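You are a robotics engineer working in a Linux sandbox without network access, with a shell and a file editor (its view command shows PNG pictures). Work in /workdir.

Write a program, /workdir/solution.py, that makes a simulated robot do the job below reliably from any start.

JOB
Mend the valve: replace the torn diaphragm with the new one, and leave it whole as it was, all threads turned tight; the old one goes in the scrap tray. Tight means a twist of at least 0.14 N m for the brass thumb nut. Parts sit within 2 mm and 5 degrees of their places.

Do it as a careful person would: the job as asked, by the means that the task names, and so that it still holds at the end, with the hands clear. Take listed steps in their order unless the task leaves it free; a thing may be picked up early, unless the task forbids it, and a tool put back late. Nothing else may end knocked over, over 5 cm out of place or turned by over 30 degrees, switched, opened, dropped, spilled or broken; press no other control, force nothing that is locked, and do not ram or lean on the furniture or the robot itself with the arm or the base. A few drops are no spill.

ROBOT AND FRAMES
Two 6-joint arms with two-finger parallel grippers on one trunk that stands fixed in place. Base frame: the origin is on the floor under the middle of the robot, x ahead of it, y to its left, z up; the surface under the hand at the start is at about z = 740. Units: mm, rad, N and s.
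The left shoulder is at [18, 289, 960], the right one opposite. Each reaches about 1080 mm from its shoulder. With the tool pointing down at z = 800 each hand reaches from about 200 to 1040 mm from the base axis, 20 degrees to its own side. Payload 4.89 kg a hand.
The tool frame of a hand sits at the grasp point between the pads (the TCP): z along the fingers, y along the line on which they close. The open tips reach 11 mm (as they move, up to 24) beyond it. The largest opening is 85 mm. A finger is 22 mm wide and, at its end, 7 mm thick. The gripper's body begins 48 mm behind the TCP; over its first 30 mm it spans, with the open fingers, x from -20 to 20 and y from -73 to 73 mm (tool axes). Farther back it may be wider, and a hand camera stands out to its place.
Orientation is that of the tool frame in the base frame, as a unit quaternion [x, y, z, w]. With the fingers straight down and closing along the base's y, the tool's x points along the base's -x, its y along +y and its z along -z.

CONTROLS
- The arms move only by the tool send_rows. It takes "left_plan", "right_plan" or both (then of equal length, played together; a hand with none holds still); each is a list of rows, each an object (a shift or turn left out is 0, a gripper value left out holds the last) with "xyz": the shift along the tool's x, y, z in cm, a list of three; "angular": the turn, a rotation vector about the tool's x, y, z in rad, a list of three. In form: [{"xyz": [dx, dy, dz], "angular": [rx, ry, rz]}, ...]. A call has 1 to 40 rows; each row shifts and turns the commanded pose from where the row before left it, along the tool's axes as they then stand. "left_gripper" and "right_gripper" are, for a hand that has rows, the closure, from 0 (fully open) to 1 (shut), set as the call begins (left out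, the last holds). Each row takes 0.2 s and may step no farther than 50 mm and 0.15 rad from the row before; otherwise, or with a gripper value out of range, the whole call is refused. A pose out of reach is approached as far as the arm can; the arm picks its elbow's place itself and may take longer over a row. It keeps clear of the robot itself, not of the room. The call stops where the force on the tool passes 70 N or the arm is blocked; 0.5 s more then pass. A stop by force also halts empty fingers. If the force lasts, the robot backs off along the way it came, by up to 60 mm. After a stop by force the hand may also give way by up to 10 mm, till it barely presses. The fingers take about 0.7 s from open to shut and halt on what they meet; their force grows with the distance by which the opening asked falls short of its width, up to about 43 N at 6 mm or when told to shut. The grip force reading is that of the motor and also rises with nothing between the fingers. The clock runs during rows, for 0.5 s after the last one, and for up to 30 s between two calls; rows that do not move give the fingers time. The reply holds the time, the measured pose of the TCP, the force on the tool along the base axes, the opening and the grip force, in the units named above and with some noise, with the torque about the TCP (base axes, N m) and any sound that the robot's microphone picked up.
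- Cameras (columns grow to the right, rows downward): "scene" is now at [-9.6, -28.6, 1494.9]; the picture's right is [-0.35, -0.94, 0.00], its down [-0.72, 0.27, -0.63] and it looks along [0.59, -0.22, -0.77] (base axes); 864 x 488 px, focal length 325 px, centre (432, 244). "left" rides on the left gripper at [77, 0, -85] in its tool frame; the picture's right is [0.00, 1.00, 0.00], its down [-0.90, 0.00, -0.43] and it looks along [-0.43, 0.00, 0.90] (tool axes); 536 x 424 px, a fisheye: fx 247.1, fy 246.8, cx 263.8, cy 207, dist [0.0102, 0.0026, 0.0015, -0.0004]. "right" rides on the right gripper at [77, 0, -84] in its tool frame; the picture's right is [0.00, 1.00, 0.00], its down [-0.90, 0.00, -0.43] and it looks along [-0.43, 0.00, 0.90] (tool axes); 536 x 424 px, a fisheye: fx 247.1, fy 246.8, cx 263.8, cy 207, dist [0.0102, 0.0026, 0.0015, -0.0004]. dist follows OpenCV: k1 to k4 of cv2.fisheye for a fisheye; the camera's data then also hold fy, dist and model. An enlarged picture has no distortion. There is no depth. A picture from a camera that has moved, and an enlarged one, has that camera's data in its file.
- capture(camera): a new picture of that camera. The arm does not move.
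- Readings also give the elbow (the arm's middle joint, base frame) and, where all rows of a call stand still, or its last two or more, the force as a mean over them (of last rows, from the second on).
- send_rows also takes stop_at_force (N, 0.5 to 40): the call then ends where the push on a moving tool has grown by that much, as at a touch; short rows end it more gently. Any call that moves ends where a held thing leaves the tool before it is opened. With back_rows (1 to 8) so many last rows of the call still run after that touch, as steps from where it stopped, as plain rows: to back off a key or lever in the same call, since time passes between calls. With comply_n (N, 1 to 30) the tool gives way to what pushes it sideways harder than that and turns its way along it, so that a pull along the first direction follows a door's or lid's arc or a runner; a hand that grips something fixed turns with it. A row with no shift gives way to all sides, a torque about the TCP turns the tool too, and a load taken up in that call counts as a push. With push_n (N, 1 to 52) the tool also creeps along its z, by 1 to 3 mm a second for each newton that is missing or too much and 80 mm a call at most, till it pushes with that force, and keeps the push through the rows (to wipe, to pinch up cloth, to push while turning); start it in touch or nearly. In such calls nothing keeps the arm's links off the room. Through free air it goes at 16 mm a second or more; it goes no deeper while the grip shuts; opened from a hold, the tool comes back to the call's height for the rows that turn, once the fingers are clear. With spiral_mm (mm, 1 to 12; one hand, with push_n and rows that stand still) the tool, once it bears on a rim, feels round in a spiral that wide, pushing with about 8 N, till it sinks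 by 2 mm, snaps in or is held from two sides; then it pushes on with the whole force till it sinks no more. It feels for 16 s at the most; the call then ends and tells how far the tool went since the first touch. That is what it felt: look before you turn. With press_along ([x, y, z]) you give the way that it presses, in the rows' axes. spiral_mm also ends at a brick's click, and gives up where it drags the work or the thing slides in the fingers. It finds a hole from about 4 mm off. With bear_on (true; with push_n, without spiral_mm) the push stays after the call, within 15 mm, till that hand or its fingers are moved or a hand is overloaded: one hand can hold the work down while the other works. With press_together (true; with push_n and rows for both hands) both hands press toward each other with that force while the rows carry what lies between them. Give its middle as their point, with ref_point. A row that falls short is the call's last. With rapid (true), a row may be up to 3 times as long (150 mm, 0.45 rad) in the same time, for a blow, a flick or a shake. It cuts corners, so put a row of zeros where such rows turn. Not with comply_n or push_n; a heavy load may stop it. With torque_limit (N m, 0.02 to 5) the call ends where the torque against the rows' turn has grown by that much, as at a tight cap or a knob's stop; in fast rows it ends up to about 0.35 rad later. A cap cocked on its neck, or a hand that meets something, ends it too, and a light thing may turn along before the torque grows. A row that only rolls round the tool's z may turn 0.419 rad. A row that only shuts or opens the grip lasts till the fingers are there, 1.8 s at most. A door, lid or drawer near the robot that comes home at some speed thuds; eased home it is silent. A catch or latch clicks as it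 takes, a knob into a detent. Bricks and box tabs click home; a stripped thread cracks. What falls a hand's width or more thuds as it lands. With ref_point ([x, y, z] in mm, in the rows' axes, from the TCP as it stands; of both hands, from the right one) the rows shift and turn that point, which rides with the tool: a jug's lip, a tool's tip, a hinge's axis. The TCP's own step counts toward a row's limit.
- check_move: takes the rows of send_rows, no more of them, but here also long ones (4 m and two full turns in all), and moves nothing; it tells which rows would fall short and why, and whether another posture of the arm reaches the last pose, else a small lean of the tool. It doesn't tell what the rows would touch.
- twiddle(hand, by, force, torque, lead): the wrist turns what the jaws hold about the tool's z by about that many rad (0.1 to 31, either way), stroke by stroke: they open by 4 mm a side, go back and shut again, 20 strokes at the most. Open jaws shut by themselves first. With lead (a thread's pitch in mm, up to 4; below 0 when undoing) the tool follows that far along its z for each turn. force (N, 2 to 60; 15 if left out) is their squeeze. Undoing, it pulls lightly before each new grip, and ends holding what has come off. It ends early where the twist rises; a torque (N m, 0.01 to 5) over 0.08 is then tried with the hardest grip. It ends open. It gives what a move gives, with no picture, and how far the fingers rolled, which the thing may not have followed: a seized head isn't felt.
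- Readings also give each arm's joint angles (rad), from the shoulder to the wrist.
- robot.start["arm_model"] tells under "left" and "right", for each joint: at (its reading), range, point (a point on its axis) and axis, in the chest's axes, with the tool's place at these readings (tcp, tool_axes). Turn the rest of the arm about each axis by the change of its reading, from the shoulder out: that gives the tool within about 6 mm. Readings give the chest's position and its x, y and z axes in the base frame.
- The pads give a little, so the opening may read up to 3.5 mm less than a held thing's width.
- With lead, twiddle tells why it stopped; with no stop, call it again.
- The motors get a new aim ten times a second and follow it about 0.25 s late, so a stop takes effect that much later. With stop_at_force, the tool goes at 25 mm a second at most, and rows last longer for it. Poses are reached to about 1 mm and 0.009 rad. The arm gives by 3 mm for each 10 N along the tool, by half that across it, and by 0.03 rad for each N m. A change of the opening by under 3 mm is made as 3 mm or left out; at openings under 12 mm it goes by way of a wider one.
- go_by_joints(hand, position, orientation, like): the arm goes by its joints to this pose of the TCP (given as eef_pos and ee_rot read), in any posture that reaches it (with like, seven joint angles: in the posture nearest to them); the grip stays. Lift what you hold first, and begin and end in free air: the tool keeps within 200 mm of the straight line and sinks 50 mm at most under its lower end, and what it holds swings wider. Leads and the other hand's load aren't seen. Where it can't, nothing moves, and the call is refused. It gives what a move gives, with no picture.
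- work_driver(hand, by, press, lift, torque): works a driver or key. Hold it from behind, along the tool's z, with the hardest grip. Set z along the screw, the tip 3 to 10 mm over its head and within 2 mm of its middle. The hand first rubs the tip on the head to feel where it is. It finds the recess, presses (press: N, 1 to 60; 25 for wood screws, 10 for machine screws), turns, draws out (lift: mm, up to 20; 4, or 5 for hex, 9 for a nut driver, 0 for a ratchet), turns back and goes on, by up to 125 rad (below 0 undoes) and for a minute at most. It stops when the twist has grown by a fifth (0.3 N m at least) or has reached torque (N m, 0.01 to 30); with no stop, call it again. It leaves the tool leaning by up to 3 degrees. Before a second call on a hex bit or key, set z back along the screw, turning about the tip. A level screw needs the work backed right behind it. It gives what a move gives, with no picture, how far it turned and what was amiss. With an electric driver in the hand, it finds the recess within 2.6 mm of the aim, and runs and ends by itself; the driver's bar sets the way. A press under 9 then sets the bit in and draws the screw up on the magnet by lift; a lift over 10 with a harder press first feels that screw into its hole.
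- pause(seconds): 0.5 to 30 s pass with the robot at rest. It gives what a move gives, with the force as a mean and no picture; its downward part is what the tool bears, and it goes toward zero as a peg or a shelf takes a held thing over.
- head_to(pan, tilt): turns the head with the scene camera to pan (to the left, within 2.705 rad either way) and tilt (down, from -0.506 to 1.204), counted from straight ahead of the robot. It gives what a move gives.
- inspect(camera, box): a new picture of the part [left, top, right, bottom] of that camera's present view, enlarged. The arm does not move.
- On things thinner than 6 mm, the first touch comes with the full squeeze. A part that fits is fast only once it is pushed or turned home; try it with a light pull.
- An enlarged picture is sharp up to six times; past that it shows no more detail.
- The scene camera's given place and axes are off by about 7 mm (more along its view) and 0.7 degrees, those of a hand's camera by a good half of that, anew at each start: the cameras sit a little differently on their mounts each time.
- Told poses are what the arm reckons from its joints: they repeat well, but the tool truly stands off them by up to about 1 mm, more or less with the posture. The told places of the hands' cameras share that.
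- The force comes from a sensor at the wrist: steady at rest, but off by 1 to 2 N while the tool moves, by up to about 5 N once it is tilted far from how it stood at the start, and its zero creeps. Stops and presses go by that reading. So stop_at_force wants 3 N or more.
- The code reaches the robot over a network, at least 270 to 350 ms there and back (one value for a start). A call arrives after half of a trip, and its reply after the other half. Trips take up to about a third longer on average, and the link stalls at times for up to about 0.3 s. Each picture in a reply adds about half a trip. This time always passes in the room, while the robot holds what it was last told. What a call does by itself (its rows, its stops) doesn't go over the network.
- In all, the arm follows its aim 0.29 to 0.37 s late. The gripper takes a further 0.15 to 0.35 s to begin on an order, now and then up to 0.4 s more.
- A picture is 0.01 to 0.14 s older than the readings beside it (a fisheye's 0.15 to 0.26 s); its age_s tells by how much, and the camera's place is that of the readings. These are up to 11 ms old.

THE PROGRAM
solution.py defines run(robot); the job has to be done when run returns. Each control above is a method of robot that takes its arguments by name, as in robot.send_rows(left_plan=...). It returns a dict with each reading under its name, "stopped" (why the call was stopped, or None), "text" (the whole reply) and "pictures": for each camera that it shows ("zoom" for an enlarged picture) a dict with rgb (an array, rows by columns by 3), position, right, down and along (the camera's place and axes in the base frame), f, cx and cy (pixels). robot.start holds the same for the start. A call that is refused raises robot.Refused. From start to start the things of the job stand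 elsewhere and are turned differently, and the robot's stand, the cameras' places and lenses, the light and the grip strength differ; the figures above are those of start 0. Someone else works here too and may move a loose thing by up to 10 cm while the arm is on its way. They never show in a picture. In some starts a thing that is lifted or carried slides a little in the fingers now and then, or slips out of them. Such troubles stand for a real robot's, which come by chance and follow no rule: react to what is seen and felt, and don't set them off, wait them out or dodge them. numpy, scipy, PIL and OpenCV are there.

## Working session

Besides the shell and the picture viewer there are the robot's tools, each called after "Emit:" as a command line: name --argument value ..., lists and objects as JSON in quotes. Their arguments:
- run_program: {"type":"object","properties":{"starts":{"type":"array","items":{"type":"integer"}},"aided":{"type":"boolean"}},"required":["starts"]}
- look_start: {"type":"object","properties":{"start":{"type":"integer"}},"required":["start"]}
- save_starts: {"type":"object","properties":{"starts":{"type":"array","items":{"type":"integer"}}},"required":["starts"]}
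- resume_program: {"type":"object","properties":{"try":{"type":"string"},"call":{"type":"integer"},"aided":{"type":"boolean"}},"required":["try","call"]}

Start 0 reads:
clock: 0.0
left_eef_pos: [547.3, 121.4, 1131.5]
left_ee_rot: [0.0, 1.0, 0.0, 0.0]
left_contact_force: [0.2, 0.2, 0.1]
left_moment: [-0.03, 0.02, 0.01]
left_opening: 85.2
left_grip_force: 0.1
left_joint angles: [0.312, 0.15, 0.0, 1.438, 1.588, 1.571, 0.312]
left_elbow: [117.9, 393.8, 1380.1]
right_eef_pos: [577.8, -309.7, 1134.6]
right_ee_rot: [0.0, 1.0, 0.0, 0.0]
right_contact_force: [0.1, 0.0, -0.1]
right_moment: [0.0, 0.02, 0.0]
right_opening: 85.2
right_grip_force: 0.0
right_joint angles: [-0.045, 0.047, 0.0, 1.545, 1.592, 1.571, -0.045]
right_elbow: [80.0, -414.1, 1385.0]
chest position: [0.0, -0.1, 960.1]
chest axes: [[1.0, -0.0002, 0.0], [0.0002, 1.0, 0.0], [0.0, 0.0, 1.0]]
head pan, tilt: [-0.358, 0.885]
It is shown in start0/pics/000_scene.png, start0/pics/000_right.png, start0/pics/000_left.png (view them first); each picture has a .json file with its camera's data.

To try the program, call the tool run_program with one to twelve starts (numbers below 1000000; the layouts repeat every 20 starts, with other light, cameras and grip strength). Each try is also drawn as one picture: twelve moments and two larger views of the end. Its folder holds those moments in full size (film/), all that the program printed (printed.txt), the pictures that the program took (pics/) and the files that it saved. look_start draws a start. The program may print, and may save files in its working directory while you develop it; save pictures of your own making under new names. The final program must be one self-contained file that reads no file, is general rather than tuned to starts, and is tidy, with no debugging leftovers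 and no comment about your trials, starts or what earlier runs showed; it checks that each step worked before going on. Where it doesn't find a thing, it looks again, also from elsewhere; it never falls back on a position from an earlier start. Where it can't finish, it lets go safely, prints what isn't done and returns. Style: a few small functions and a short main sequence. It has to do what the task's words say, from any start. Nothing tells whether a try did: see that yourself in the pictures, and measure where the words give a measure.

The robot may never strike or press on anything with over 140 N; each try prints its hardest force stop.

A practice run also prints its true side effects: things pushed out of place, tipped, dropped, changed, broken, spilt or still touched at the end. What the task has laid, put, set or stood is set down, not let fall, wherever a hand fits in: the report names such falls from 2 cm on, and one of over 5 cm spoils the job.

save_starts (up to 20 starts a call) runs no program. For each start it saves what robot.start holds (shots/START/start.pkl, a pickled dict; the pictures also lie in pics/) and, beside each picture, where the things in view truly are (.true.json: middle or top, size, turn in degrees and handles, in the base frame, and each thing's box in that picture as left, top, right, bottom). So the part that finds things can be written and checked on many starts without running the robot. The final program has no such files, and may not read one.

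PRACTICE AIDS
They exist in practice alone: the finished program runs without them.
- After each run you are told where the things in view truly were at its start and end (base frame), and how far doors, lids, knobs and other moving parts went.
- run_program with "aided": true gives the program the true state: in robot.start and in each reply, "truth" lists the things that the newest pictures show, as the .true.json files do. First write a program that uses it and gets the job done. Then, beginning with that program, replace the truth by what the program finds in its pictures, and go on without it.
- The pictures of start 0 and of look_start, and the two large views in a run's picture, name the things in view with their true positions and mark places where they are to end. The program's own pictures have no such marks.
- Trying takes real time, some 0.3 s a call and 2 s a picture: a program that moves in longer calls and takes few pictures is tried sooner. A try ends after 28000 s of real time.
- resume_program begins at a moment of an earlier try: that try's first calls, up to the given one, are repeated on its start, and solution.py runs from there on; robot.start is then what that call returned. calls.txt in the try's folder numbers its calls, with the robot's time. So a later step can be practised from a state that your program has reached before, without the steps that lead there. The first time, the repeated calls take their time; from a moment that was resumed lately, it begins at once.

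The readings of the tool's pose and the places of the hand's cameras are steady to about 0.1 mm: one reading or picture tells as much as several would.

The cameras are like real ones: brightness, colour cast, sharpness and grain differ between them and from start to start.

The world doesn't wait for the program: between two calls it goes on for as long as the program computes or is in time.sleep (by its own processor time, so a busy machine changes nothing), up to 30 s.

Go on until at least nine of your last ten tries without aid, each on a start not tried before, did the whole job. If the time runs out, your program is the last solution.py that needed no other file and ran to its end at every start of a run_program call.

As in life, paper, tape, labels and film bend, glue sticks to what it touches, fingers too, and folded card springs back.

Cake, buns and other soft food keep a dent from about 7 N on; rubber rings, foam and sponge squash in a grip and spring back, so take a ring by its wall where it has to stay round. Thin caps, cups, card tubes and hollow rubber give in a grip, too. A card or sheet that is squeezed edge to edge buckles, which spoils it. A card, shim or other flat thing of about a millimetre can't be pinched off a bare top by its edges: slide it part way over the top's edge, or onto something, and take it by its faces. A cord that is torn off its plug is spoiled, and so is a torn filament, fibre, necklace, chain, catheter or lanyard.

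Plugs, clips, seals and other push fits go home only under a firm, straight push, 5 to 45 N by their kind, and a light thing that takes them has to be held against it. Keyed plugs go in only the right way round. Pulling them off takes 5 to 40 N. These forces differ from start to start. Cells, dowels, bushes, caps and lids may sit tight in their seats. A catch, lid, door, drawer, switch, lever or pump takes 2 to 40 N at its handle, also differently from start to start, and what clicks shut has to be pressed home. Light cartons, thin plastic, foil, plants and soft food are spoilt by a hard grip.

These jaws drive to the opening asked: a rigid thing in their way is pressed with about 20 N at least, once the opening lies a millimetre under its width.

```bash
cd /workdir; ls -laR . | head -50; cat start0/pics/*.json; nproc; free -g; python3 -c "import cv2, numpy, scipy; print(cv2.__version__, numpy.__version__, scipy.__version__)"
```

```text
.:
total 16
drwxr-xr-x  4 agent agent 4096 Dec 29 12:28 .
drwxr-xr-x 22 root  root  4096 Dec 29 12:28 ..
drwxr-xr-x  2 agent agent 4096 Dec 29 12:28 pics
drwxr-xr-x  3 agent agent 4096 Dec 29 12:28 start0

./pics:
total 8
drwxr-xr-x 2 agent agent 4096 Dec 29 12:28 .
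drwxr-xr-x 4 agent agent 4096 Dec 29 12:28 ..

./start0:
total 12
drwxr-xr-x 3 agent agent 4096 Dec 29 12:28 .
drwxr-xr-x 4 agent agent 4096 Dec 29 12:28 ..
drwxr-xr-x 2 agent agent 4096 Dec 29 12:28 pics

./start0/pics:
total 1240
drwxr-xr-x 2 agent agent   4096 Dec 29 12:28 .
drwxr-xr-x 3 agent agent   4096 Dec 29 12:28 ..
-rw-r--r-- 1 agent agent    269 Jan  1  1970 000_left.json
-rw-r--r-- 1 agent agent 329452 Jan  1  1970 000_left.png
-rw-r--r-- 1 agent agent    270 Jan  1  1970 000_right.json
-rw-r--r-- 1 agent agent 326593 Jan  1  1970 000_right.png
-rw-r--r-- 1 agent agent    196 Jan  1  1970 000_scene.json
-rw-r--r-- 1 agent agent 589501 Jan  1  1970 000_scene.png
{"position": [469.9, 121.3, 1216.4], "right": [-0.0006, 1.0, 0.0001], "down": [0.9025, 0.0005, 0.4307], "along": [0.4307, 0.0003, -0.9025], "f": 247.1, "cx": 263.8, "cy": 207.0, "fy": 246.8, "dist": [0.0102, 0.0026, 0.0015, -0.0004], "model": "fisheye", "age_s": 0.184}{"position": [501.0, -308.3, 1219.8], "right": [-0.0009, 1.0, 0.0004], "down": [0.9023, 0.0007, 0.4309], "along": [0.4309, 0.0007, -0.9023], "f": 247.1, "cx": 263.8, "cy": 207.0, "fy": 246.8, "dist": [0.0102, 0.0026, 0.0015, -0.0004], "model": "fisheye", "age_s": 0.244}{"position": [-9.6, -28.6, 1494.9], "right": [-0.3512, -0.9363, 0.0], "down": [-0.7244, 0.2717, -0.6336], "along": [0.5932, -0.2225, -0.7737], "f": 324.8, "cx": 432.0, "cy": 244.0, "age_s": 0.022}2
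               total        used        free      shared  buff/cache   available
Mem:               3           0           3           0           0           3
Swap:              0           0           0
4.12.0 2.3.5 1.16.1
```

View /workdir/start0/pics/000_scene.png

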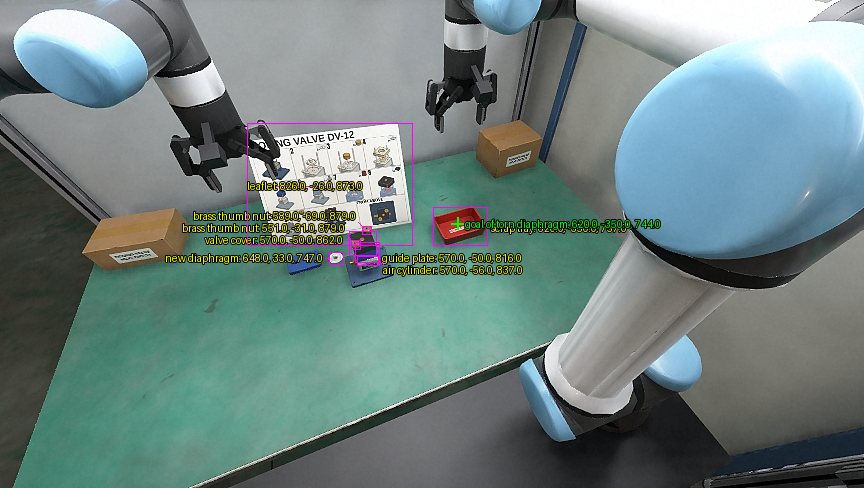

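View /workdir/start0/pics/000_right.png

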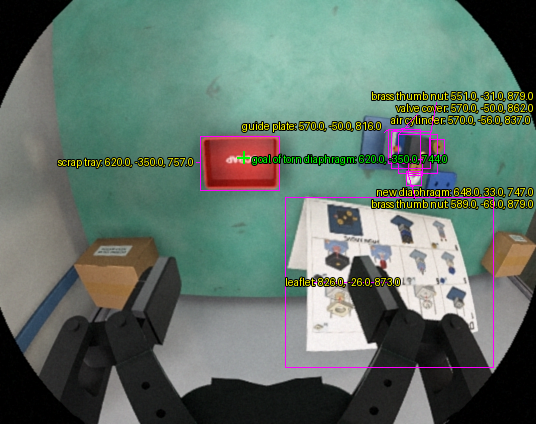

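View /workdir/start0/pics/000_left.png

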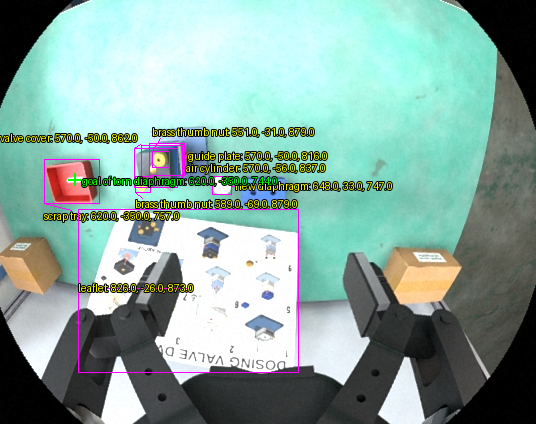

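Emit:
save_starts --starts '[0,1,2,3,4,5,6,7,8,9,10,11,12,13,14,15,16,17,18,19]'

```text
shots/0: start.pkl, pics/000_scene.true.json, pics/000_right.true.json, pics/000_left.true.json
shots/1: start.pkl, pics/000_scene.true.json, pics/000_right.true.json, pics/000_left.true.json
shots/2: start.pkl, pics/000_scene.true.json, pics/000_right.true.json, pics/000_left.true.json
shots/3: start.pkl, pics/000_scene.true.json, pics/000_right.true.json, pics/000_left.true.json
shots/4: start.pkl, pics/000_scene.true.json, pics/000_right.true.json, pics/000_left.true.json
shots/5: start.pkl, pics/000_scene.true.json, pics/000_right.true.json, pics/000_left.true.json
shots/6: start.pkl, pics/000_scene.true.json, pics/000_right.true.json, pics/000_left.true.json
shots/7: start.pkl, pics/000_scene.true.json, pics/000_right.true.json, pics/000_left.true.json
shots/8: start.pkl, pics/000_scene.true.json, pics/000_right.true.json, pics/000_left.true.json
shots/9: start.pkl, pics/000_scene.true.json, pics/000_right.true.json, pics/000_left.true.json
shots/10: start.pkl, pics/000_scene.true.json, pics/000_right.true.json, pics/000_left.true.json
shots/11: start.pkl, pics/000_scene.true.json, pics/000_right.true.json, pics/000_left.true.json
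shots/12: start.pkl, pics/000_scene.true.json, pics/000_right.true.json, pics/000_left.true.json
shots/13: start.pkl, pics/000_scene.true.json, pics/000_right.true.json, pics/000_left.true.json
shots/14: start.pkl, pics/000_scene.true.json, pics/000_right.true.json, pics/000_left.true.json
shots/15: start.pkl, pics/000_scene.true.json, pics/000_right.true.json, pics/000_left.true.json
shots/16: start.pkl, pics/000_scene.true.json, pics/000_right.true.json, pics/000_left.true.json
shots/17: start.pkl, pics/000_scene.true.json, pics/000_right.true.json, pics/000_left.true.json
shots/18: start.pkl, pics/000_scene.true.json, pics/000_right.true.json, pics/000_left.true.json
shots/19: start.pkl, pics/000_scene.true.json, pics/000_right.true.json, pics/000_left.true.json
```

```bash
cd /workdir; cat > solution.py <<'EOF'
import numpy as np
from PIL import Image
def run(robot):
    print(robot.start.keys())
    print(robot.start.get("text"))
    print(robot.start.get("truth"))
    print(robot.start.get("arm_model"))
    print([m for m in dir(robot) if not m.startswith('_')])
    r = robot.inspect(camera="scene", box=[245,115,420,250])
    print(r["text"])
    print({k:(v if k!='rgb' else v.shape) for k,v in r["pictures"]["zoom"].items()})
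    r = robot.inspect(camera="scene", box=[275,215,405,295])
    r = robot.inspect(camera="left", box=[80,205,300,375])
    r = robot.inspect(camera="left", box=[120,120,300,220])
    r = robot.inspect(camera="right", box=[350,105,470,205])
EOF
```

```text
(no output)
```

Emit:
run_program --starts '[0]' --aided true

```text
start 0: the program ran to its end; ended at 2 s after 5 calls; force stops 0; side effects: none; picture: runs/002_start0/film.png
truly, at the start (base frame, mm): new diaphragm middle [648.0, 33.0, 747.0], turned 39.0 degrees; guide plate middle [570.0, -50.0, 816.0], turned -90.0 degrees; air cylinder middle [570.0, -56.0, 837.0], turned -90.0 degrees; valve cover middle [570.0, -50.0, 862.0], turned -90.0 degrees; brass thumb nut middle [551.0, -31.0, 879.0], turned -90.0 degrees; brass thumb nut middle [589.0, -69.0, 879.0], turned -90.0 degrees; scrap top [620.0, -350.0, 744.0], turned -90.0 degrees; scrap tray middle [620.0, -350.0, 757.0], turned -90.0 degrees; leaflet middle [826.0, -26.0, 873.0], turned -98.0 degrees
truly, at the end (base frame, mm): new diaphragm middle [648.0, 33.0, 747.0], turned 39.0 degrees; guide plate middle [570.0, -50.0, 816.0], turned -90.0 degrees; air cylinder middle [570.0, -56.0, 837.0], turned -90.0 degrees; valve cover middle [570.0, -50.0, 862.0], turned -90.0 degrees; brass thumb nut middle [551.0, -31.0, 879.0], turned -90.0 degrees; brass thumb nut middle [589.0, -69.0, 879.0], turned -90.0 degrees; scrap top [620.0, -350.0, 744.0], turned -90.0 degrees; scrap tray middle [620.0, -350.0, 757.0], turned -90.0 degrees; leaflet middle [826.0, -26.0, 873.0], turned -98.0 degrees
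ot_top_z': [852.0, 872.0]}, {'name': 'brass thumb nut', 'centre': [551.0, -31.0, 879.0], 'size': [22.0, 22.0, 15.0], 'yaw': -90.0, 'tilt': 0, 'foot_top_z': [872.0, 887.0]}, {'name': 'brass thumb nut', 'centre': [589.0, -69.0, 879.0], 'size': [22.0, 22.0, 15.0], 'yaw': -90.0, 'tilt': 0, 'foot_top_z': [872.0, 887.0]}, {'name': 'scrap', 'top': [620.0, -350.0, 744.0], 'size': [122.0, 82.0], 'yaw': -90.0}, {'name': 'scrap tray', 'centre': [620.0, -350.0, 757.0], 'size': [140.0, 100.0, 35.0], 'yaw': -90.0, 'tilt': 0, 'foot_top_z': [740.0, 775.0]}, {'name': 'leaflet', 'centre': [826.0, -26.0, 873.0], 'size': [420.0, 193.0, 265.0], 'yaw': -98.0, 'tilt': 0, 'foot_top_z': [740.0, 1005.0]}]
{'left': {'at': [0.31276, 0.14957, 0.00017, 1.43867, 1.58877, 1.57027, 0.31241], 'range': [[-2.96706, 2.96706], [-1.65806, 1.95477], [0.0, 0.0], [0.03491, 2.86234], [-1.15192, 4.76475], [-2.96706, 2.96706], [-3.05433, 3.05433]], 'point': [[60.0, 420.0, 0.0], [17.5, 288.7, 0.0], [17.5, 288.7, 0.0], [118.1, 393.9, 420.3], [491.0, 273.3, 413.4], [451.9, 152.4, 413.4], [547.1, 121.6, 313.5]], 'axis': [[0.0, 0.0, -1.0], [0.3077, 0.9515, 0.0], [0.0, 0.0, 0.0], [0.3077, 0.9515, 0.0], [-0.3077, -0.9515, 0.0], [0.9515, -0.3077, 0.0006], [-0.0004, 0.0006, 1.0]], 'slides': [False, False, False, False, False, False, False], 'tcp': [547.2, 121.5, 171.4], 'tool_axes': [[-1.0, 0.0003, -0.0004], [0.0003, 1.0, -0.0006], [0.0004, -0.0006, -1.0]]}, 'right': {'at': [-0.0459, 0.04747, 0.0, 1.54374, 1.59209, 1.57115, -0.04608], 'range': [[-2.96706, 2.96706], [-1.65806, 1.95477], [0.0, 0.0], [0.03491, 2.86234], [-1.15192, 4.76475], [-2.96706, 2.96706], [-3.05433, 3.05433]], 'point': [[60.0, -420.0, 0.0], [66.3, -282.1, 0.0], [66.3, -282.1, 0.0], [80.5, -413.9, 424.5], [472.0, -431.9, 416.5], [477.8, -305.1, 416.5], [577.8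, -309.7, 316.6]], 'axis': [[0.0, 0.0, 1.0], [0.0459, 0.9989, 0.0], [0.0, 0.0, 0.0], [0.0459, 0.9989, 0.0], [-0.0459, -0.9989, 0.0], [-0.9989, 0.0459, -0.0008], [0.0008, -0.0003, -1.0]], 'slides': [False, False, False, False, False, False, False], 'tcp': [577.9, -309.7, 174.5], 'tool_axes': [[-1.0, -0.0001, -0.0008], [-0.0001, 1.0, -0.0003], [0.0008, -0.0003, -1.0]]}}
['Refused', 'start']
3.62 times; it has an f, cx and cy of its own
{'position': array([  -9.6,  -28.6, 1494.9]), 'right': array([-0.351 , -0.9364,  0.    ]), 'down': array([-0.7245,  0.2715, -0.6336]), 'along': array([ 0.5933, -0.2224, -0.7737]), 'f': 1174.2, 'cx': 791.7, 'cy': 466.3, 'age_s': 0.032, 'rgb': (488, 864, 3)}
```

```bash
cd /workdir; cat shots/0/pics/000_scene.true.json; echo; ls -R shots/0
```

```text
{"time_s": 0.0, "things": [{"name": "new diaphragm", "centre": [648.0, 33.0, 747.0], "size": [40.0, 40.0, 14.0], "yaw": 39.0, "tilt": 0, "foot_top_z": [740.0, 754.0], "box": [329, 252, 343, 264]}, {"name": "guide plate", "centre": [570.0, -50.0, 816.0], "size": [56.0, 56.0, 12.0], "yaw": -90.0, "tilt": 0, "foot_top_z": [810.0, 822.0], "box": [357, 256, 378, 265]}, {"name": "air cylinder", "centre": [570.0, -56.0, 837.0], "size": [67.0, 56.0, 30.0], "yaw": -90.0, "tilt": 0, "foot_top_z": [822.0, 852.0], "box": [355, 242, 379, 262]}, {"name": "valve cover", "centre": [570.0, -50.0, 862.0], "size": [56.0, 56.0, 20.0], "yaw": -90.0, "tilt": 0, "foot_top_z": [852.0, 872.0], "box": [349, 231, 376, 255]}, {"name": "brass thumb nut", "centre": [551.0, -31.0, 879.0], "size": [22.0, 22.0, 15.0], "yaw": -90.0, "tilt": 0, "foot_top_z": [872.0, 887.0], "box": [351, 240, 360, 249]}, {"name": "brass thumb nut", "centre": [589.0, -69.0, 879.0], "size": [22.0, 22.0, 15.0], "yaw": -90.0, "tilt": 0, "foot_top_z":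 [872.0, 887.0], "box": [362, 226, 371, 234]}, {"name": "scrap", "top": [620.0, -350.0, 744.0], "size": [122.0, 82.0], "yaw": -90.0}, {"name": "scrap tray", "centre": [620.0, -350.0, 757.0], "size": [140.0, 100.0, 35.0], "yaw": -90.0, "tilt": 0, "foot_top_z": [740.0, 775.0], "box": [433, 207, 487, 245]}, {"name": "leaflet", "centre": [826.0, -26.0, 873.0], "size": [420.0, 193.0, 265.0], "yaw": -98.0, "tilt": 0, "foot_top_z": [740.0, 1005.0], "box": [247, 123, 412, 245]}]}
shots/0:
pics
start.pkl

shots/0/pics:
000_left.json
000_left.png
000_left.true.json
000_right.json
000_right.png
000_right.true.json
000_scene.json
000_scene.png
000_scene.true.json
```

```bash
cd /workdir; ls -R runs/002_start0; cat runs/002_start0/printed.txt | head -c 3500; cat runs/002_start0/calls.txt
```

```text
runs/002_start0:
calls.txt
film
film.png
pics
printed.txt
solution.py

runs/002_start0/film:
00_0s.png
01_0s.png
02_0s.png
03_0s.png
04_0s.png
05_0s.png
06_2s.png
07_2s.png
08_2s.png
09_2s.png
10_2s.png
11_2s.png

runs/002_start0/pics:
000_left.json
000_left.png
000_right.json
000_right.png
000_scene.json
000_scene.png
001_zoom.json
001_zoom.png
002_zoom.json
002_zoom.png
003_zoom.json
003_zoom.png
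004_zoom.json
004_zoom.png
005_zoom.json
005_zoom.png
dict_keys(['stopped', 'text', 'clock', 'left_eef_pos', 'left_ee_rot', 'left_contact_force', 'left_moment', 'left_opening', 'left_grip_force', 'left_joint angles', 'left_elbow', 'right_eef_pos', 'right_ee_rot', 'right_contact_force', 'right_moment', 'right_opening', 'right_grip_force', 'right_joint angles', 'right_elbow', 'chest position', 'chest axes', 'head pan, tilt', 'truth', 'pictures', 'arm_model'])
clock: 0.0
left_eef_pos: [547.3, 121.4, 1131.5]
left_ee_rot: [0.0, 1.0, 0.0, 0.0]
left_contact_force: [0.2, 0.2, 0.1]
left_moment: [-0.03, 0.02, 0.01]
left_opening: 85.2
left_grip_force: 0.1
left_joint angles: [0.312, 0.15, 0.0, 1.438, 1.588, 1.571, 0.312]
left_elbow: [117.9, 393.8, 1380.1]
right_eef_pos: [577.8, -309.7, 1134.6]
right_ee_rot: [0.0, 1.0, 0.0, 0.0]
right_contact_force: [0.1, 0.0, -0.1]
right_moment: [0.0, 0.02, 0.0]
right_opening: 85.2
right_grip_force: 0.0
right_joint angles: [-0.045, 0.047, 0.0, 1.545, 1.592, 1.571, -0.045]
right_elbow: [80.0, -414.1, 1385.0]
chest position: [0.0, -0.1, 960.1]
chest axes: [[1.0, -0.0002, 0.0], [0.0002, 1.0, 0.0], [0.0, 0.0, 1.0]]
head pan, tilt: [-0.358, 0.885]
[{'name': 'new diaphragm', 'centre': [648.0, 33.0, 747.0], 'size': [40.0, 40.0, 14.0], 'yaw': 39.0, 'tilt': 0, 'foot_top_z': [740.0, 754.0]}, {'name': 'guide plate', 'centre': [570.0, -50.0, 816.0], 'size': [56.0, 56.0, 12.0], 'yaw': -90.0, 'tilt': 0, 'foot_top_z': [810.0, 822.0]}, {'name': 'air cylinder', 'centre': [570.0, -56.0, 837.0], 'size': [67.0, 56.0, 30.0], 'yaw': -90.0, 'tilt': 0, 'foot_top_z': [822.0, 852.0]}, {'name': 'valve cover', 'centre': [570.0, -50.0, 862.0], 'size': [56.0, 56.0, 20.0], 'yaw': -90.0, 'tilt': 0, 'foot_top_z': [852.0, 872.0]}, {'name': 'brass thumb nut', 'centre': [551.0, -31.0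, 879.0], 'size': [22.0, 22.0, 15.0], 'yaw': -90.0, 'tilt': 0, 'foot_top_z': [872.0, 887.0]}, {'name': 'brass thumb nut', 'centre': [589.0, -69.0, 879.0], 'size': [22.0, 22.0, 15.0], 'yaw': -90.0, 'tilt': 0, 'foot_top_z': [872.0, 887.0]}, {'name': 'scrap', 'top': [620.0, -350.0, 744.0], 'size': [122.0, 82.0], 'yaw': -90.0}, {'name': 'scrap tray', 'centre': [620.0, -350.0, 757.0], 'size': [140.0, 100.0, 35.0], 'yaw': -90.0, 'tilt': 0, 'foot_top_z': [740.0, 775.0]}, {'name': 'leaflet', 'centre': [826.0, -26.0, 873.0], 'size': [420.0, 193.0, 265.0], 'yaw': -98.0, 'tilt': 0, 'foot_top_z': [740.0, 1005.0]}]
{'left': {'at': [0.31276, 0.14957, 0.00017, 1.43867, 1.58877, 1.57027, 0.31241], 'range': [[-2.96706, 2.96706], [-1.65806, 1.95477], [0.0, 0.0], [0.03491, 2.86234], [-1.15192, 4.76475], [-2.96706, 2.96706], [-3.05433, 3.05433]], 'point': [[60.0, 420.0, 0.0], [17.5, 288.7, 0.0], [17.5, 288.7, 0.0], [118.1, 393.9, 420.3], [491.0, 273.3, 413.4], [451.9, 152.4, 413.4], [547.1, 121.6, 313.5]], 'axis': [[0.0, 0.0, -1.0], [0.3077, 0.9515, 0.0], [0.0, 0.0, 0.0], [0.3077, 0.9515, 0.0], [-0.3077, -0.9515, 0.0], [0.9515, -0.3077, 0.0006], [-0.0004, 0.0006, 1.0]], 'slides': [False, False, False, False, False, False, False], 'tcp': [547.2, 121.5, 171.4], 'tool_axes': [[-1.0, 0.0003, -0.0004], [0.0003, 1.0, -0.0006], [0.0004, -0.0006, -1.0]]}, 'right': {'at': [-0.0459, 0.04747, 0.0, 1.54374, 1.59209, 1.57115, -0.04608], 'range': [[-2.96706, 2.96706], [-1.65806, 1.95477], [0.0, 0.0], [0.03491, 2.86234], [-1.15192, 4.76475], [-2.96706, 2.96706], [-3.05433, 3.05433]], 'point': [[60.0, -420.0, 0.0], [66.3, -282.1, 0.0], [66.3, -282.1, 0.0], [80.5, -413.9, 424.5], [472.0, -431.9, 416.5], [477.8, -305.1, 416.5], [577.8, -309.7, 316.6]], 'axis': [1 0.2 s inspect
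2 0.7 s inspect
3 1.1 s inspect
4 1.6 s inspect
5 2.0 s inspect
```

View /workdir/runs/002_start0/pics/001_zoom.png

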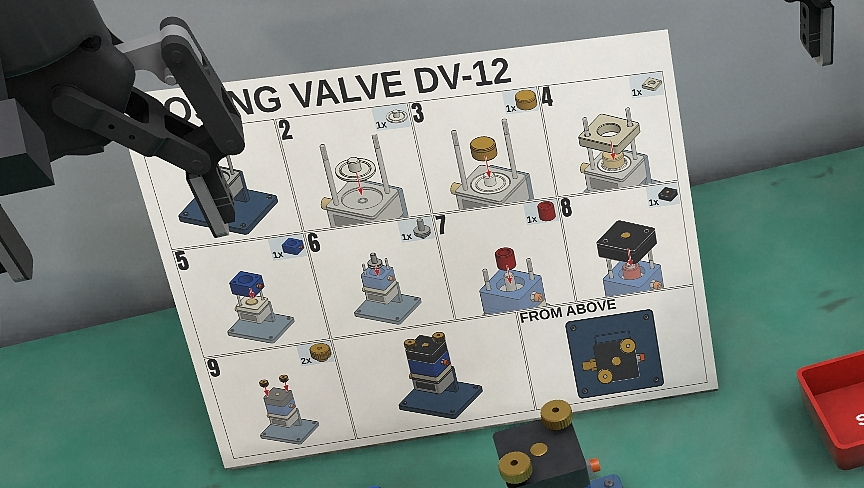

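View /workdir/runs/002_start0/pics/002_zoom.png

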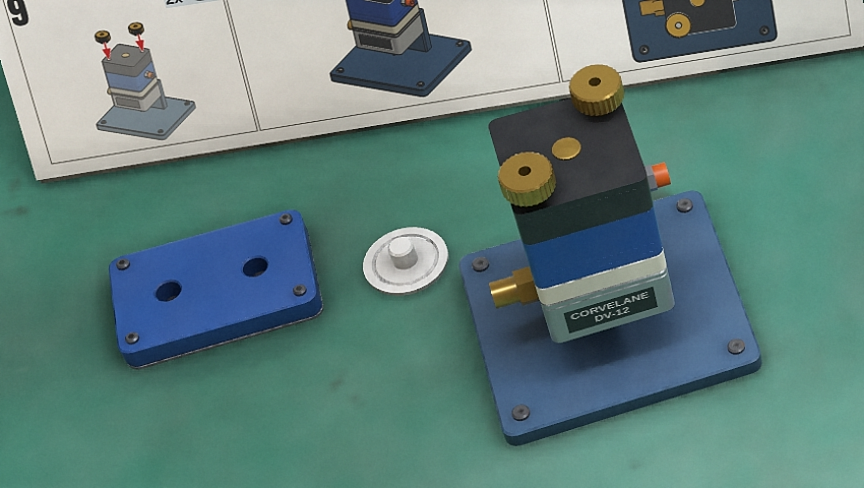

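View /workdir/runs/002_start0/film.png

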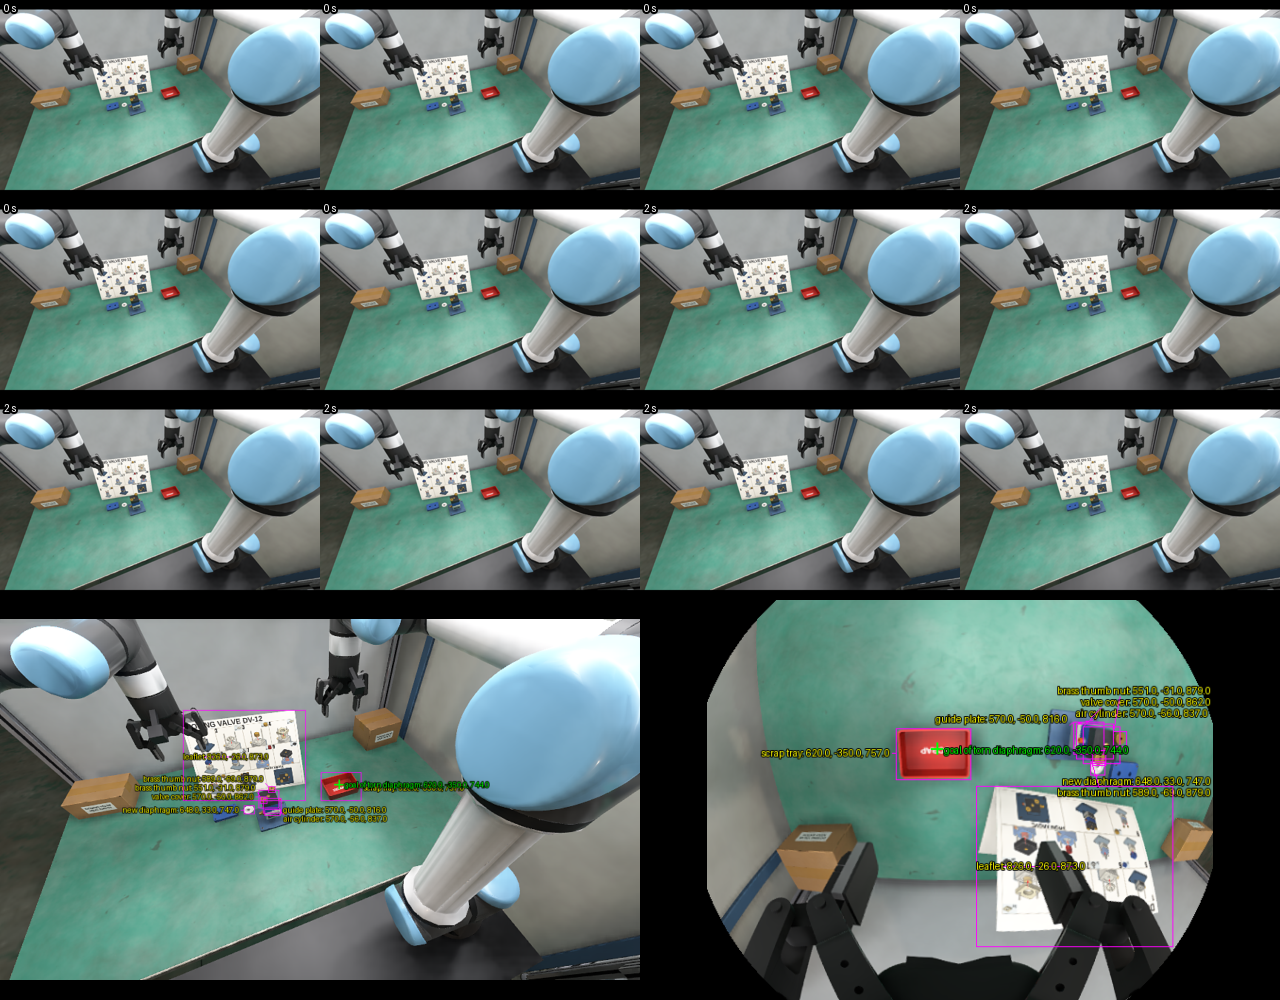

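```bash
cd /workdir; cat > ls_truth.py <<'EOF'
import json,glob,pickle,numpy as np
for s in range(20):
    d={}
    for c in ['scene','left','right']:
        for t in json.load(open(f'shots/{s}/pics/000_{c}.true.json'))['things']:
            k=(t['name'],tuple(t.get('centre',t.get('top'))))
            d[k]=t
    st=pickle.load(open(f'shots/{s}/start.pkl','rb'))
    print('---',s, st['left_eef_pos'], st['right_eef_pos'], st['head pan, tilt'], st['chest position'], np.round(st['left_ee_rot'],2))
    for k,t in d.items():
        if t['name']=='scrap': continue
        print('   ',t['name'],k[1],t['size'],t['yaw'],t.get('foot_top_z'))
EOF
python3 ls_truth.py
python3 - <<'EOF'
from PIL import Image
for k in range(2):
    W=Image.new('RGB',(864*2,488*5))
    for i in range(10):
        W.paste(Image.open(f'/workdir/shots/{k*10+i}/pics/000_scene.png'),((i%2)*864,(i//2)*488))
    W.save(f'/workdir/pics/sheet{k}.png')
EOF
```

```text
--- 0 [547.3, 121.4, 1131.5] [577.8, -309.7, 1134.6] [-0.358, 0.885] [0.0, -0.1, 960.1] [0. 1. 0. 0.]
    new diaphragm (648.0, 33.0, 747.0) [40.0, 40.0, 14.0] 39.0 [740.0, 754.0]
    guide plate (570.0, -50.0, 816.0) [56.0, 56.0, 12.0] -90.0 [810.0, 822.0]
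    air cylinder (570.0, -56.0, 837.0) [67.0, 56.0, 30.0] -90.0 [822.0, 852.0]
    valve cover (570.0, -50.0, 862.0) [56.0, 56.0, 20.0] -90.0 [852.0, 872.0]
    brass thumb nut (551.0, -31.0, 879.0) [22.0, 22.0, 15.0] -90.0 [872.0, 887.0]
    brass thumb nut (589.0, -69.0, 879.0) [22.0, 22.0, 15.0] -90.0 [872.0, 887.0]
    scrap tray (620.0, -350.0, 757.0) [140.0, 100.0, 35.0] -90.0 [740.0, 775.0]
    leaflet (826.0, -26.0, 873.0) [420.0, 193.0, 265.0] -98.0 [740.0, 1005.0]
--- 1 [524.9, 195.7, 1148.6] [553.9, -260.0, 1124.5] [-0.134, 0.787] [-0.0, 0.0, 959.9] [ 0.  1. -0.  0.]
    new diaphragm (673.0, 139.0, 747.0) [40.0, 40.0, 14.0] 79.0 [740.0, 754.0]
    guide plate (770.0, 50.0, 816.0) [56.0, 56.0, 12.0] -90.0 [810.0, 822.0]
    air cylinder (770.0, 44.0, 837.0) [67.0, 56.0, 30.0] -90.0 [822.0, 852.0]
    valve cover (770.0, 50.0, 862.0) [56.0, 56.0, 20.0] -90.0 [852.0, 872.0]
    brass thumb nut (751.0, 69.0, 879.0) [22.0, 22.0, 15.0] -90.0 [872.0, 887.0]
    brass thumb nut (789.0, 31.0, 879.0) [22.0, 22.0, 15.0] -90.0 [872.0, 887.0]
--- 2 [538.3, 155.3, 1126.6] [638.3, -369.0, 1087.7] [-0.255, 0.901] [0.1, -0.1, 960.1] [0. 1. 0. 0.]
    new diaphragm (530.0, 147.0, 747.0) [40.0, 40.0, 14.0] 53.0 [740.0, 754.0]
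    guide plate (620.0, -50.0, 816.0) [56.0, 56.0, 12.0] -90.0 [810.0, 822.0]
    air cylinder (620.0, -56.0, 837.0) [67.0, 56.0, 30.0] -90.0 [822.0, 852.0]
    valve cover (620.0, -50.0, 862.0) [56.0, 56.0, 20.0] -90.0 [852.0, 872.0]
    brass thumb nut (601.0, -31.0, 879.0) [22.0, 22.0, 15.0] -90.0 [872.0, 887.0]
    brass thumb nut (639.0, -69.0, 879.0) [22.0, 22.0, 15.0] -90.0 [872.0, 887.0]
    scrap tray (670.0, -350.0, 757.0) [140.0, 100.0, 35.0] -90.0 [740.0, 775.0]
--- 3 [587.5, 218.1, 1113.9] [498.6, -256.8, 1146.7] [-0.101, 0.791] [0.1, -0.1, 960.0] [0. 1. 0. 0.]
    new diaphragm (639.0, 114.0, 747.0) [40.0, 40.0, 14.0] -178.0 [740.0, 754.0]
    guide plate (670.0, 0.0, 816.0) [56.0, 56.0, 12.0] -90.0 [810.0, 822.0]
    air cylinder (670.0, -6.0, 837.0) [67.0, 56.0, 30.0] -90.0 [822.0, 852.0]
    valve cover (670.0, 0.0, 862.0) [56.0, 56.0, 20.0] -90.0 [852.0, 872.0]
    brass thumb nut (651.0, 19.0, 879.0) [22.0, 22.0, 15.0] -90.0 [872.0, 887.0]
    brass thumb nut (689.0, -19.0, 879.0) [22.0, 22.0, 15.0] -90.0 [872.0, 887.0]
--- 4 [636.3, 208.1, 1094.2] [591.3, -398.0, 1087.9] [-0.284, 0.81] [0.1, -0.1, 960.1] [ 0.  1.  0. -0.]
    new diaphragm (713.0, -16.0, 747.0) [40.0, 40.0, 14.0] -118.0 [740.0, 754.0]
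    guide plate (620.0, -50.0, 816.0) [56.0, 56.0, 12.0] -90.0 [810.0, 822.0]
    air cylinder (620.0, -56.0, 837.0) [67.0, 56.0, 30.0] -90.0 [822.0, 852.0]
    valve cover (620.0, -50.0, 862.0) [56.0, 56.0, 20.0] -90.0 [852.0, 872.0]
    brass thumb nut (601.0, -31.0, 879.0) [22.0, 22.0, 15.0] -90.0 [872.0, 887.0]
    brass thumb nut (639.0, -69.0, 879.0) [22.0, 22.0, 15.0] -90.0 [872.0, 887.0]
    scrap tray (670.0, -350.0, 757.0) [140.0, 100.0, 35.0] -90.0 [740.0, 775.0]
    leaflet (862.0, 45.0, 873.0) [420.0, 193.0, 265.0] -91.0 [740.0, 1005.0]
--- 5 [506.4, 240.1, 1103.7] [506.2, -241.1, 1171.1] [-0.044, 0.794] [0.1, 0.3, 960.0] [0. 1. 0. 0.]
    new diaphragm (672.0, 147.0, 747.0) [40.0, 40.0, 14.0] -167.0 [740.0, 754.0]
    guide plate (670.0, 0.0, 816.0) [56.0, 56.0, 12.0] -90.0 [810.0, 822.0]
    air cylinder (670.0, -6.0, 837.0) [67.0, 56.0, 30.0] -90.0 [822.0, 852.0]
    valve cover (670.0, 0.0, 862.0) [56.0, 56.0, 20.0] -90.0 [852.0, 872.0]
    brass thumb nut (651.0, 19.0, 879.0) [22.0, 22.0, 15.0] -90.0 [872.0, 887.0]
    brass thumb nut (689.0, -19.0, 879.0) [22.0, 22.0, 15.0] -90.0 [872.0, 887.0]
--- 6 [593.6, 281.2, 1140.5] [530.6, -180.6, 1109.1] [-0.159, 0.878] [-0.0, -0.2, 959.9] [ 0.  1. -0.  0.]
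    new diaphragm (561.0, 128.0, 747.0) [40.0, 40.0, 14.0] -44.0 [740.0, 754.0]
    guide plate (670.0, 100.0, 816.0) [56.0, 56.0, 12.0] -90.0 [810.0, 822.0]
    air cylinder (670.0, 94.0, 837.0) [67.0, 56.0, 30.0] -90.0 [822.0, 852.0]
    valve cover (670.0, 100.0, 862.0) [56.0, 56.0, 20.0] -90.0 [852.0, 872.0]
    brass thumb nut (651.0, 119.0, 879.0) [22.0, 22.0, 15.0] -90.0 [872.0, 887.0]
    brass thumb nut (689.0, 81.0, 879.0) [22.0, 22.0, 15.0] -90.0 [872.0, 887.0]
    scrap tray (720.0, -200.0, 757.0) [140.0, 100.0, 35.0] -90.0 [740.0, 775.0]
--- 7 [547.2, 121.6, 1088.5] [586.7, -262.5, 1142.1] [-0.202, 0.778] [0.1, -0.0, 960.1] [0. 1. 0. 0.]
    new diaphragm (694.0, 118.0, 747.0) [40.0, 40.0, 14.0] 27.0 [740.0, 754.0]
    guide plate (720.0, -50.0, 816.0) [56.0, 56.0, 12.0] -90.0 [810.0, 822.0]
    air cylinder (720.0, -56.0, 837.0) [67.0, 56.0, 30.0] -90.0 [822.0, 852.0]
    valve cover (720.0, -50.0, 862.0) [56.0, 56.0, 20.0] -90.0 [852.0, 872.0]
    brass thumb nut (701.0, -31.0, 879.0) [22.0, 22.0, 15.0] -90.0 [872.0, 887.0]
    brass thumb nut (739.0, -69.0, 879.0) [22.0, 22.0, 15.0] -90.0 [872.0, 887.0]
    scrap tray (770.0, -350.0, 757.0) [140.0, 100.0, 35.0] -90.0 [740.0, 775.0]
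--- 8 [515.2, 365.3, 1148.6] [536.1, -163.5, 1170.8] [0.084, 0.745] [0.2, -0.0, 960.1] [0. 1. 0. 0.]
    new diaphragm (697.0, 62.0, 747.0) [40.0, 40.0, 14.0] 66.0 [740.0, 754.0]
    guide plate (770.0, 150.0, 816.0) [56.0, 56.0, 12.0] -90.0 [810.0, 822.0]
    air cylinder (770.0, 144.0, 837.0) [67.0, 56.0, 30.0] -90.0 [822.0, 852.0]
    valve cover (770.0, 150.0, 862.0) [56.0, 56.0, 20.0] -90.0 [852.0, 872.0]
    brass thumb nut (751.0, 169.0, 879.0) [22.0, 22.0, 15.0] -90.0 [872.0, 887.0]
    brass thumb nut (789.0, 131.0, 879.0) [22.0, 22.0, 15.0] -90.0 [872.0, 887.0]
--- 9 [565.9, 219.3, 1160.9] [514.3, -221.7, 1095.2] [-0.105, 0.805] [-0.0, -0.1, 959.9] [0. 1. 0. 0.]
    new diaphragm (672.0, 185.0, 747.0) [40.0, 40.0, 14.0] -120.0 [740.0, 754.0]
    guide plate (720.0, 50.0, 816.0) [56.0, 56.0, 12.0] -90.0 [810.0, 822.0]
    air cylinder (720.0, 44.0, 837.0) [67.0, 56.0, 30.0] -90.0 [822.0, 852.0]
    valve cover (720.0, 50.0, 862.0) [56.0, 56.0, 20.0] -90.0 [852.0, 872.0]
    brass thumb nut (701.0, 69.0, 879.0) [22.0, 22.0, 15.0] -90.0 [872.0, 887.0]
    brass thumb nut (739.0, 31.0, 879.0) [22.0, 22.0, 15.0] -90.0 [872.0, 887.0]
    scrap tray (770.0, -250.0, 757.0) [140.0, 100.0, 35.0] -90.0 [740.0, 775.0]
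--- 10 [499.4, 254.2, 1158.6] [532.8, -173.6, 1109.8] [-0.171, 0.873] [0.0, -0.1, 959.9] [-0.  1. -0.  0.]
    new diaphragm (572.0, 175.0, 747.0) [40.0, 40.0, 14.0] 154.0 [740.0, 754.0]
    guide plate (670.0, 50.0, 816.0) [56.0, 56.0, 12.0] -90.0 [810.0, 822.0]
    air cylinder (670.0, 44.0, 837.0) [67.0, 56.0, 30.0] -90.0 [822.0, 852.0]
    valve cover (670.0, 50.0, 862.0) [56.0, 56.0, 20.0] -90.0 [852.0, 872.0]
    brass thumb nut (651.0, 69.0, 879.0) [22.0, 22.0, 15.0] -90.0 [872.0, 887.0]
    brass thumb nut (689.0, 31.0, 879.0) [22.0, 22.0, 15.0] -90.0 [872.0, 887.0]
    scrap tray (720.0, -250.0, 757.0) [140.0, 100.0, 35.0] -90.0 [740.0, 775.0]
--- 11 [467.1, 309.1, 1164.0] [467.7, -77.0, 1161.6] [0.187, 0.833] [0.1, 0.0, 960.1] [ 0.  1. -0.  0.]
    new diaphragm (654.0, 279.0, 747.0) [40.0, 40.0, 14.0] 37.0 [740.0, 754.0]
    guide plate (670.0, 150.0, 816.0) [56.0, 56.0, 12.0] -90.0 [810.0, 822.0]
    air cylinder (670.0, 144.0, 837.0) [67.0, 56.0, 30.0] -90.0 [822.0, 852.0]
    valve cover (670.0, 150.0, 862.0) [56.0, 56.0, 20.0] -90.0 [852.0, 872.0]
    brass thumb nut (651.0, 169.0, 879.0) [22.0, 22.0, 15.0] -90.0 [872.0, 887.0]
    brass thumb nut (689.0, 131.0, 879.0) [22.0, 22.0, 15.0] -90.0 [872.0, 887.0]
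--- 12 [574.2, 402.2, 1087.8] [540.9, -145.3, 1165.3] [0.028, 0.808] [0.2, 0.0, 960.0] [ 0.  1.  0. -0.]
    new diaphragm (609.0, 278.0, 747.0) [40.0, 40.0, 14.0] 38.0 [740.0, 754.0]
    guide plate (670.0, 150.0, 816.0) [56.0, 56.0, 12.0] -90.0 [810.0, 822.0]
    air cylinder (670.0, 144.0, 837.0) [67.0, 56.0, 30.0] -90.0 [822.0, 852.0]
    valve cover (670.0, 150.0, 862.0) [56.0, 56.0, 20.0] -90.0 [852.0, 872.0]
    brass thumb nut (651.0, 169.0, 879.0) [22.0, 22.0, 15.0] -90.0 [872.0, 887.0]
    brass thumb nut (689.0, 131.0, 879.0) [22.0, 22.0, 15.0] -90.0 [872.0, 887.0]
--- 13 [634.8, 256.7, 1073.7] [507.8, -237.3, 1141.9] [-0.201, 0.777] [0.2, 0.0, 960.1] [0. 1. 0. 0.]
    new diaphragm (731.0, -85.0, 747.0) [40.0, 40.0, 14.0] 53.0 [740.0, 754.0]
    guide plate (720.0, 50.0, 816.0) [56.0, 56.0, 12.0] -90.0 [810.0, 822.0]
    air cylinder (720.0, 44.0, 837.0) [67.0, 56.0, 30.0] -90.0 [822.0, 852.0]
    valve cover (720.0, 50.0, 862.0) [56.0, 56.0, 20.0] -90.0 [852.0, 872.0]
    brass thumb nut (701.0, 69.0, 879.0) [22.0, 22.0, 15.0] -90.0 [872.0, 887.0]
    brass thumb nut (739.0, 31.0, 879.0) [22.0, 22.0, 15.0] -90.0 [872.0, 887.0]
--- 14 [602.0, 347.7, 1153.2] [541.1, -146.0, 1073.5] [-0.01, 0.81] [0.1, 0.0, 960.0] [-0.  1. -0.  0.]
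    new diaphragm (566.0, 192.0, 747.0) [40.0, 40.0, 14.0] -17.0 [740.0, 754.0]
    guide plate (670.0, 50.0, 816.0) [56.0, 56.0, 12.0] -90.0 [810.0, 822.0]
    air cylinder (670.0, 44.0, 837.0) [67.0, 56.0, 30.0] -90.0 [822.0, 852.0]
    valve cover (670.0, 50.0, 862.0) [56.0, 56.0, 20.0] -90.0 [852.0, 872.0]
    brass thumb nut (651.0, 69.0, 879.0) [22.0, 22.0, 15.0] -90.0 [872.0, 887.0]
    brass thumb nut (689.0, 31.0, 879.0) [22.0, 22.0, 15.0] -90.0 [872.0, 887.0]
    scrap tray (720.0, -250.0, 757.0) [140.0, 100.0, 35.0] -90.0 [740.0, 775.0]
--- 15 [573.9, 321.1, 1097.9] [554.0, -272.2, 1108.3] [-0.143, 0.822] [-0.0, -0.0, 960.0] [0. 1. 0. 0.]
    new diaphragm (609.0, 109.0, 747.0) [40.0, 40.0, 14.0] -36.0 [740.0, 754.0]
    guide plate (720.0, 50.0, 816.0) [56.0, 56.0, 12.0] -90.0 [810.0, 822.0]
    air cylinder (720.0, 44.0, 837.0) [67.0, 56.0, 30.0] -90.0 [822.0, 852.0]
    valve cover (720.0, 50.0, 862.0) [56.0, 56.0, 20.0] -90.0 [852.0, 872.0]
    brass thumb nut (701.0, 69.0, 879.0) [22.0, 22.0, 15.0] -90.0 [872.0, 887.0]
    brass thumb nut (739.0, 31.0, 879.0) [22.0, 22.0, 15.0] -90.0 [872.0, 887.0]
    scrap tray (770.0, -250.0, 757.0) [140.0, 100.0, 35.0] -90.0 [740.0, 775.0]
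--- 16 [537.5, 158.2, 1130.2] [499.2, -253.7, 1136.1] [-0.021, 0.846] [0.0, 0.2, 960.1] [0. 1. 0. 0.]
    new diaphragm (543.0, 153.0, 747.0) [40.0, 40.0, 14.0] -70.0 [740.0, 754.0]
    guide plate (620.0, 0.0, 816.0) [56.0, 56.0, 12.0] -90.0 [810.0, 822.0]
    air cylinder (620.0, -6.0, 837.0) [67.0, 56.0, 30.0] -90.0 [822.0, 852.0]
    valve cover (620.0, 0.0, 862.0) [56.0, 56.0, 20.0] -90.0 [852.0, 872.0]
    brass thumb nut (601.0, 19.0, 879.0) [22.0, 22.0, 15.0] -90.0 [872.0, 887.0]
    brass thumb nut (639.0, -19.0, 879.0) [22.0, 22.0, 15.0] -90.0 [872.0, 887.0]
    scrap tray (670.0, -300.0, 757.0) [140.0, 100.0, 35.0] -90.0 [740.0, 775.0]
--- 17 [592.0, 157.8, 1086.0] [499.4, -255.2, 1165.6] [-0.309, 0.864] [-0.1, -0.1, 960.2] [ 0.  1. -0.  0.]
    new diaphragm (735.0, -40.0, 747.0) [40.0, 40.0, 14.0] -40.0 [740.0, 754.0]
    guide plate (620.0, 0.0, 816.0) [56.0, 56.0, 12.0] -90.0 [810.0, 822.0]
    air cylinder (620.0, -6.0, 837.0) [67.0, 56.0, 30.0] -90.0 [822.0, 852.0]
    valve cover (620.0, 0.0, 862.0) [56.0, 56.0, 20.0] -90.0 [852.0, 872.0]
    brass thumb nut (601.0, 19.0, 879.0) [22.0, 22.0, 15.0] -90.0 [872.0, 887.0]
    brass thumb nut (639.0, -19.0, 879.0) [22.0, 22.0, 15.0] -90.0 [872.0, 887.0]
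    leaflet (923.0, 48.0, 873.0) [420.0, 193.0, 265.0] -91.0 [740.0, 1005.0]
--- 18 [516.2, 318.6, 1075.9] [542.6, -138.5, 1088.2] [0.007, 0.768] [0.1, -0.2, 959.9] [ 0.  1. -0. -0.]
    new diaphragm (647.0, 279.0, 747.0) [40.0, 40.0, 14.0] 115.0 [740.0, 754.0]
    guide plate (720.0, 100.0, 816.0) [56.0, 56.0, 12.0] -90.0 [810.0, 822.0]
    air cylinder (720.0, 94.0, 837.0) [67.0, 56.0, 30.0] -90.0 [822.0, 852.0]
    valve cover (720.0, 100.0, 862.0) [56.0, 56.0, 20.0] -90.0 [852.0, 872.0]
    brass thumb nut (701.0, 119.0, 879.0) [22.0, 22.0, 15.0] -90.0 [872.0, 887.0]
    brass thumb nut (739.0, 81.0, 879.0) [22.0, 22.0, 15.0] -90.0 [872.0, 887.0]
    scrap tray (770.0, -200.0, 757.0) [140.0, 100.0, 35.0] -90.0 [740.0, 775.0]
--- 19 [520.5, 207.6, 1094.4] [572.6, -302.7, 1152.1] [-0.325, 0.918] [-0.0, 0.1, 960.0] [0. 1. 0. 0.]
    new diaphragm (483.0, -54.0, 747.0) [40.0, 40.0, 14.0] -87.0 [740.0, 754.0]
    guide plate (620.0, 0.0, 816.0) [56.0, 56.0, 12.0] -90.0 [810.0, 822.0]
    air cylinder (620.0, -6.0, 837.0) [67.0, 56.0, 30.0] -90.0 [822.0, 852.0]
    valve cover (620.0, 0.0, 862.0) [56.0, 56.0, 20.0] -90.0 [852.0, 872.0]
    brass thumb nut (601.0, 19.0, 879.0) [22.0, 22.0, 15.0] -90.0 [872.0, 887.0]
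    brass thumb nut (639.0, -19.0, 879.0) [22.0, 22.0, 15.0] -90.0 [872.0, 887.0]
    scrap tray (670.0, -300.0, 757.0) [140.0, 100.0, 35.0] -90.0 [740.0, 775.0]
```

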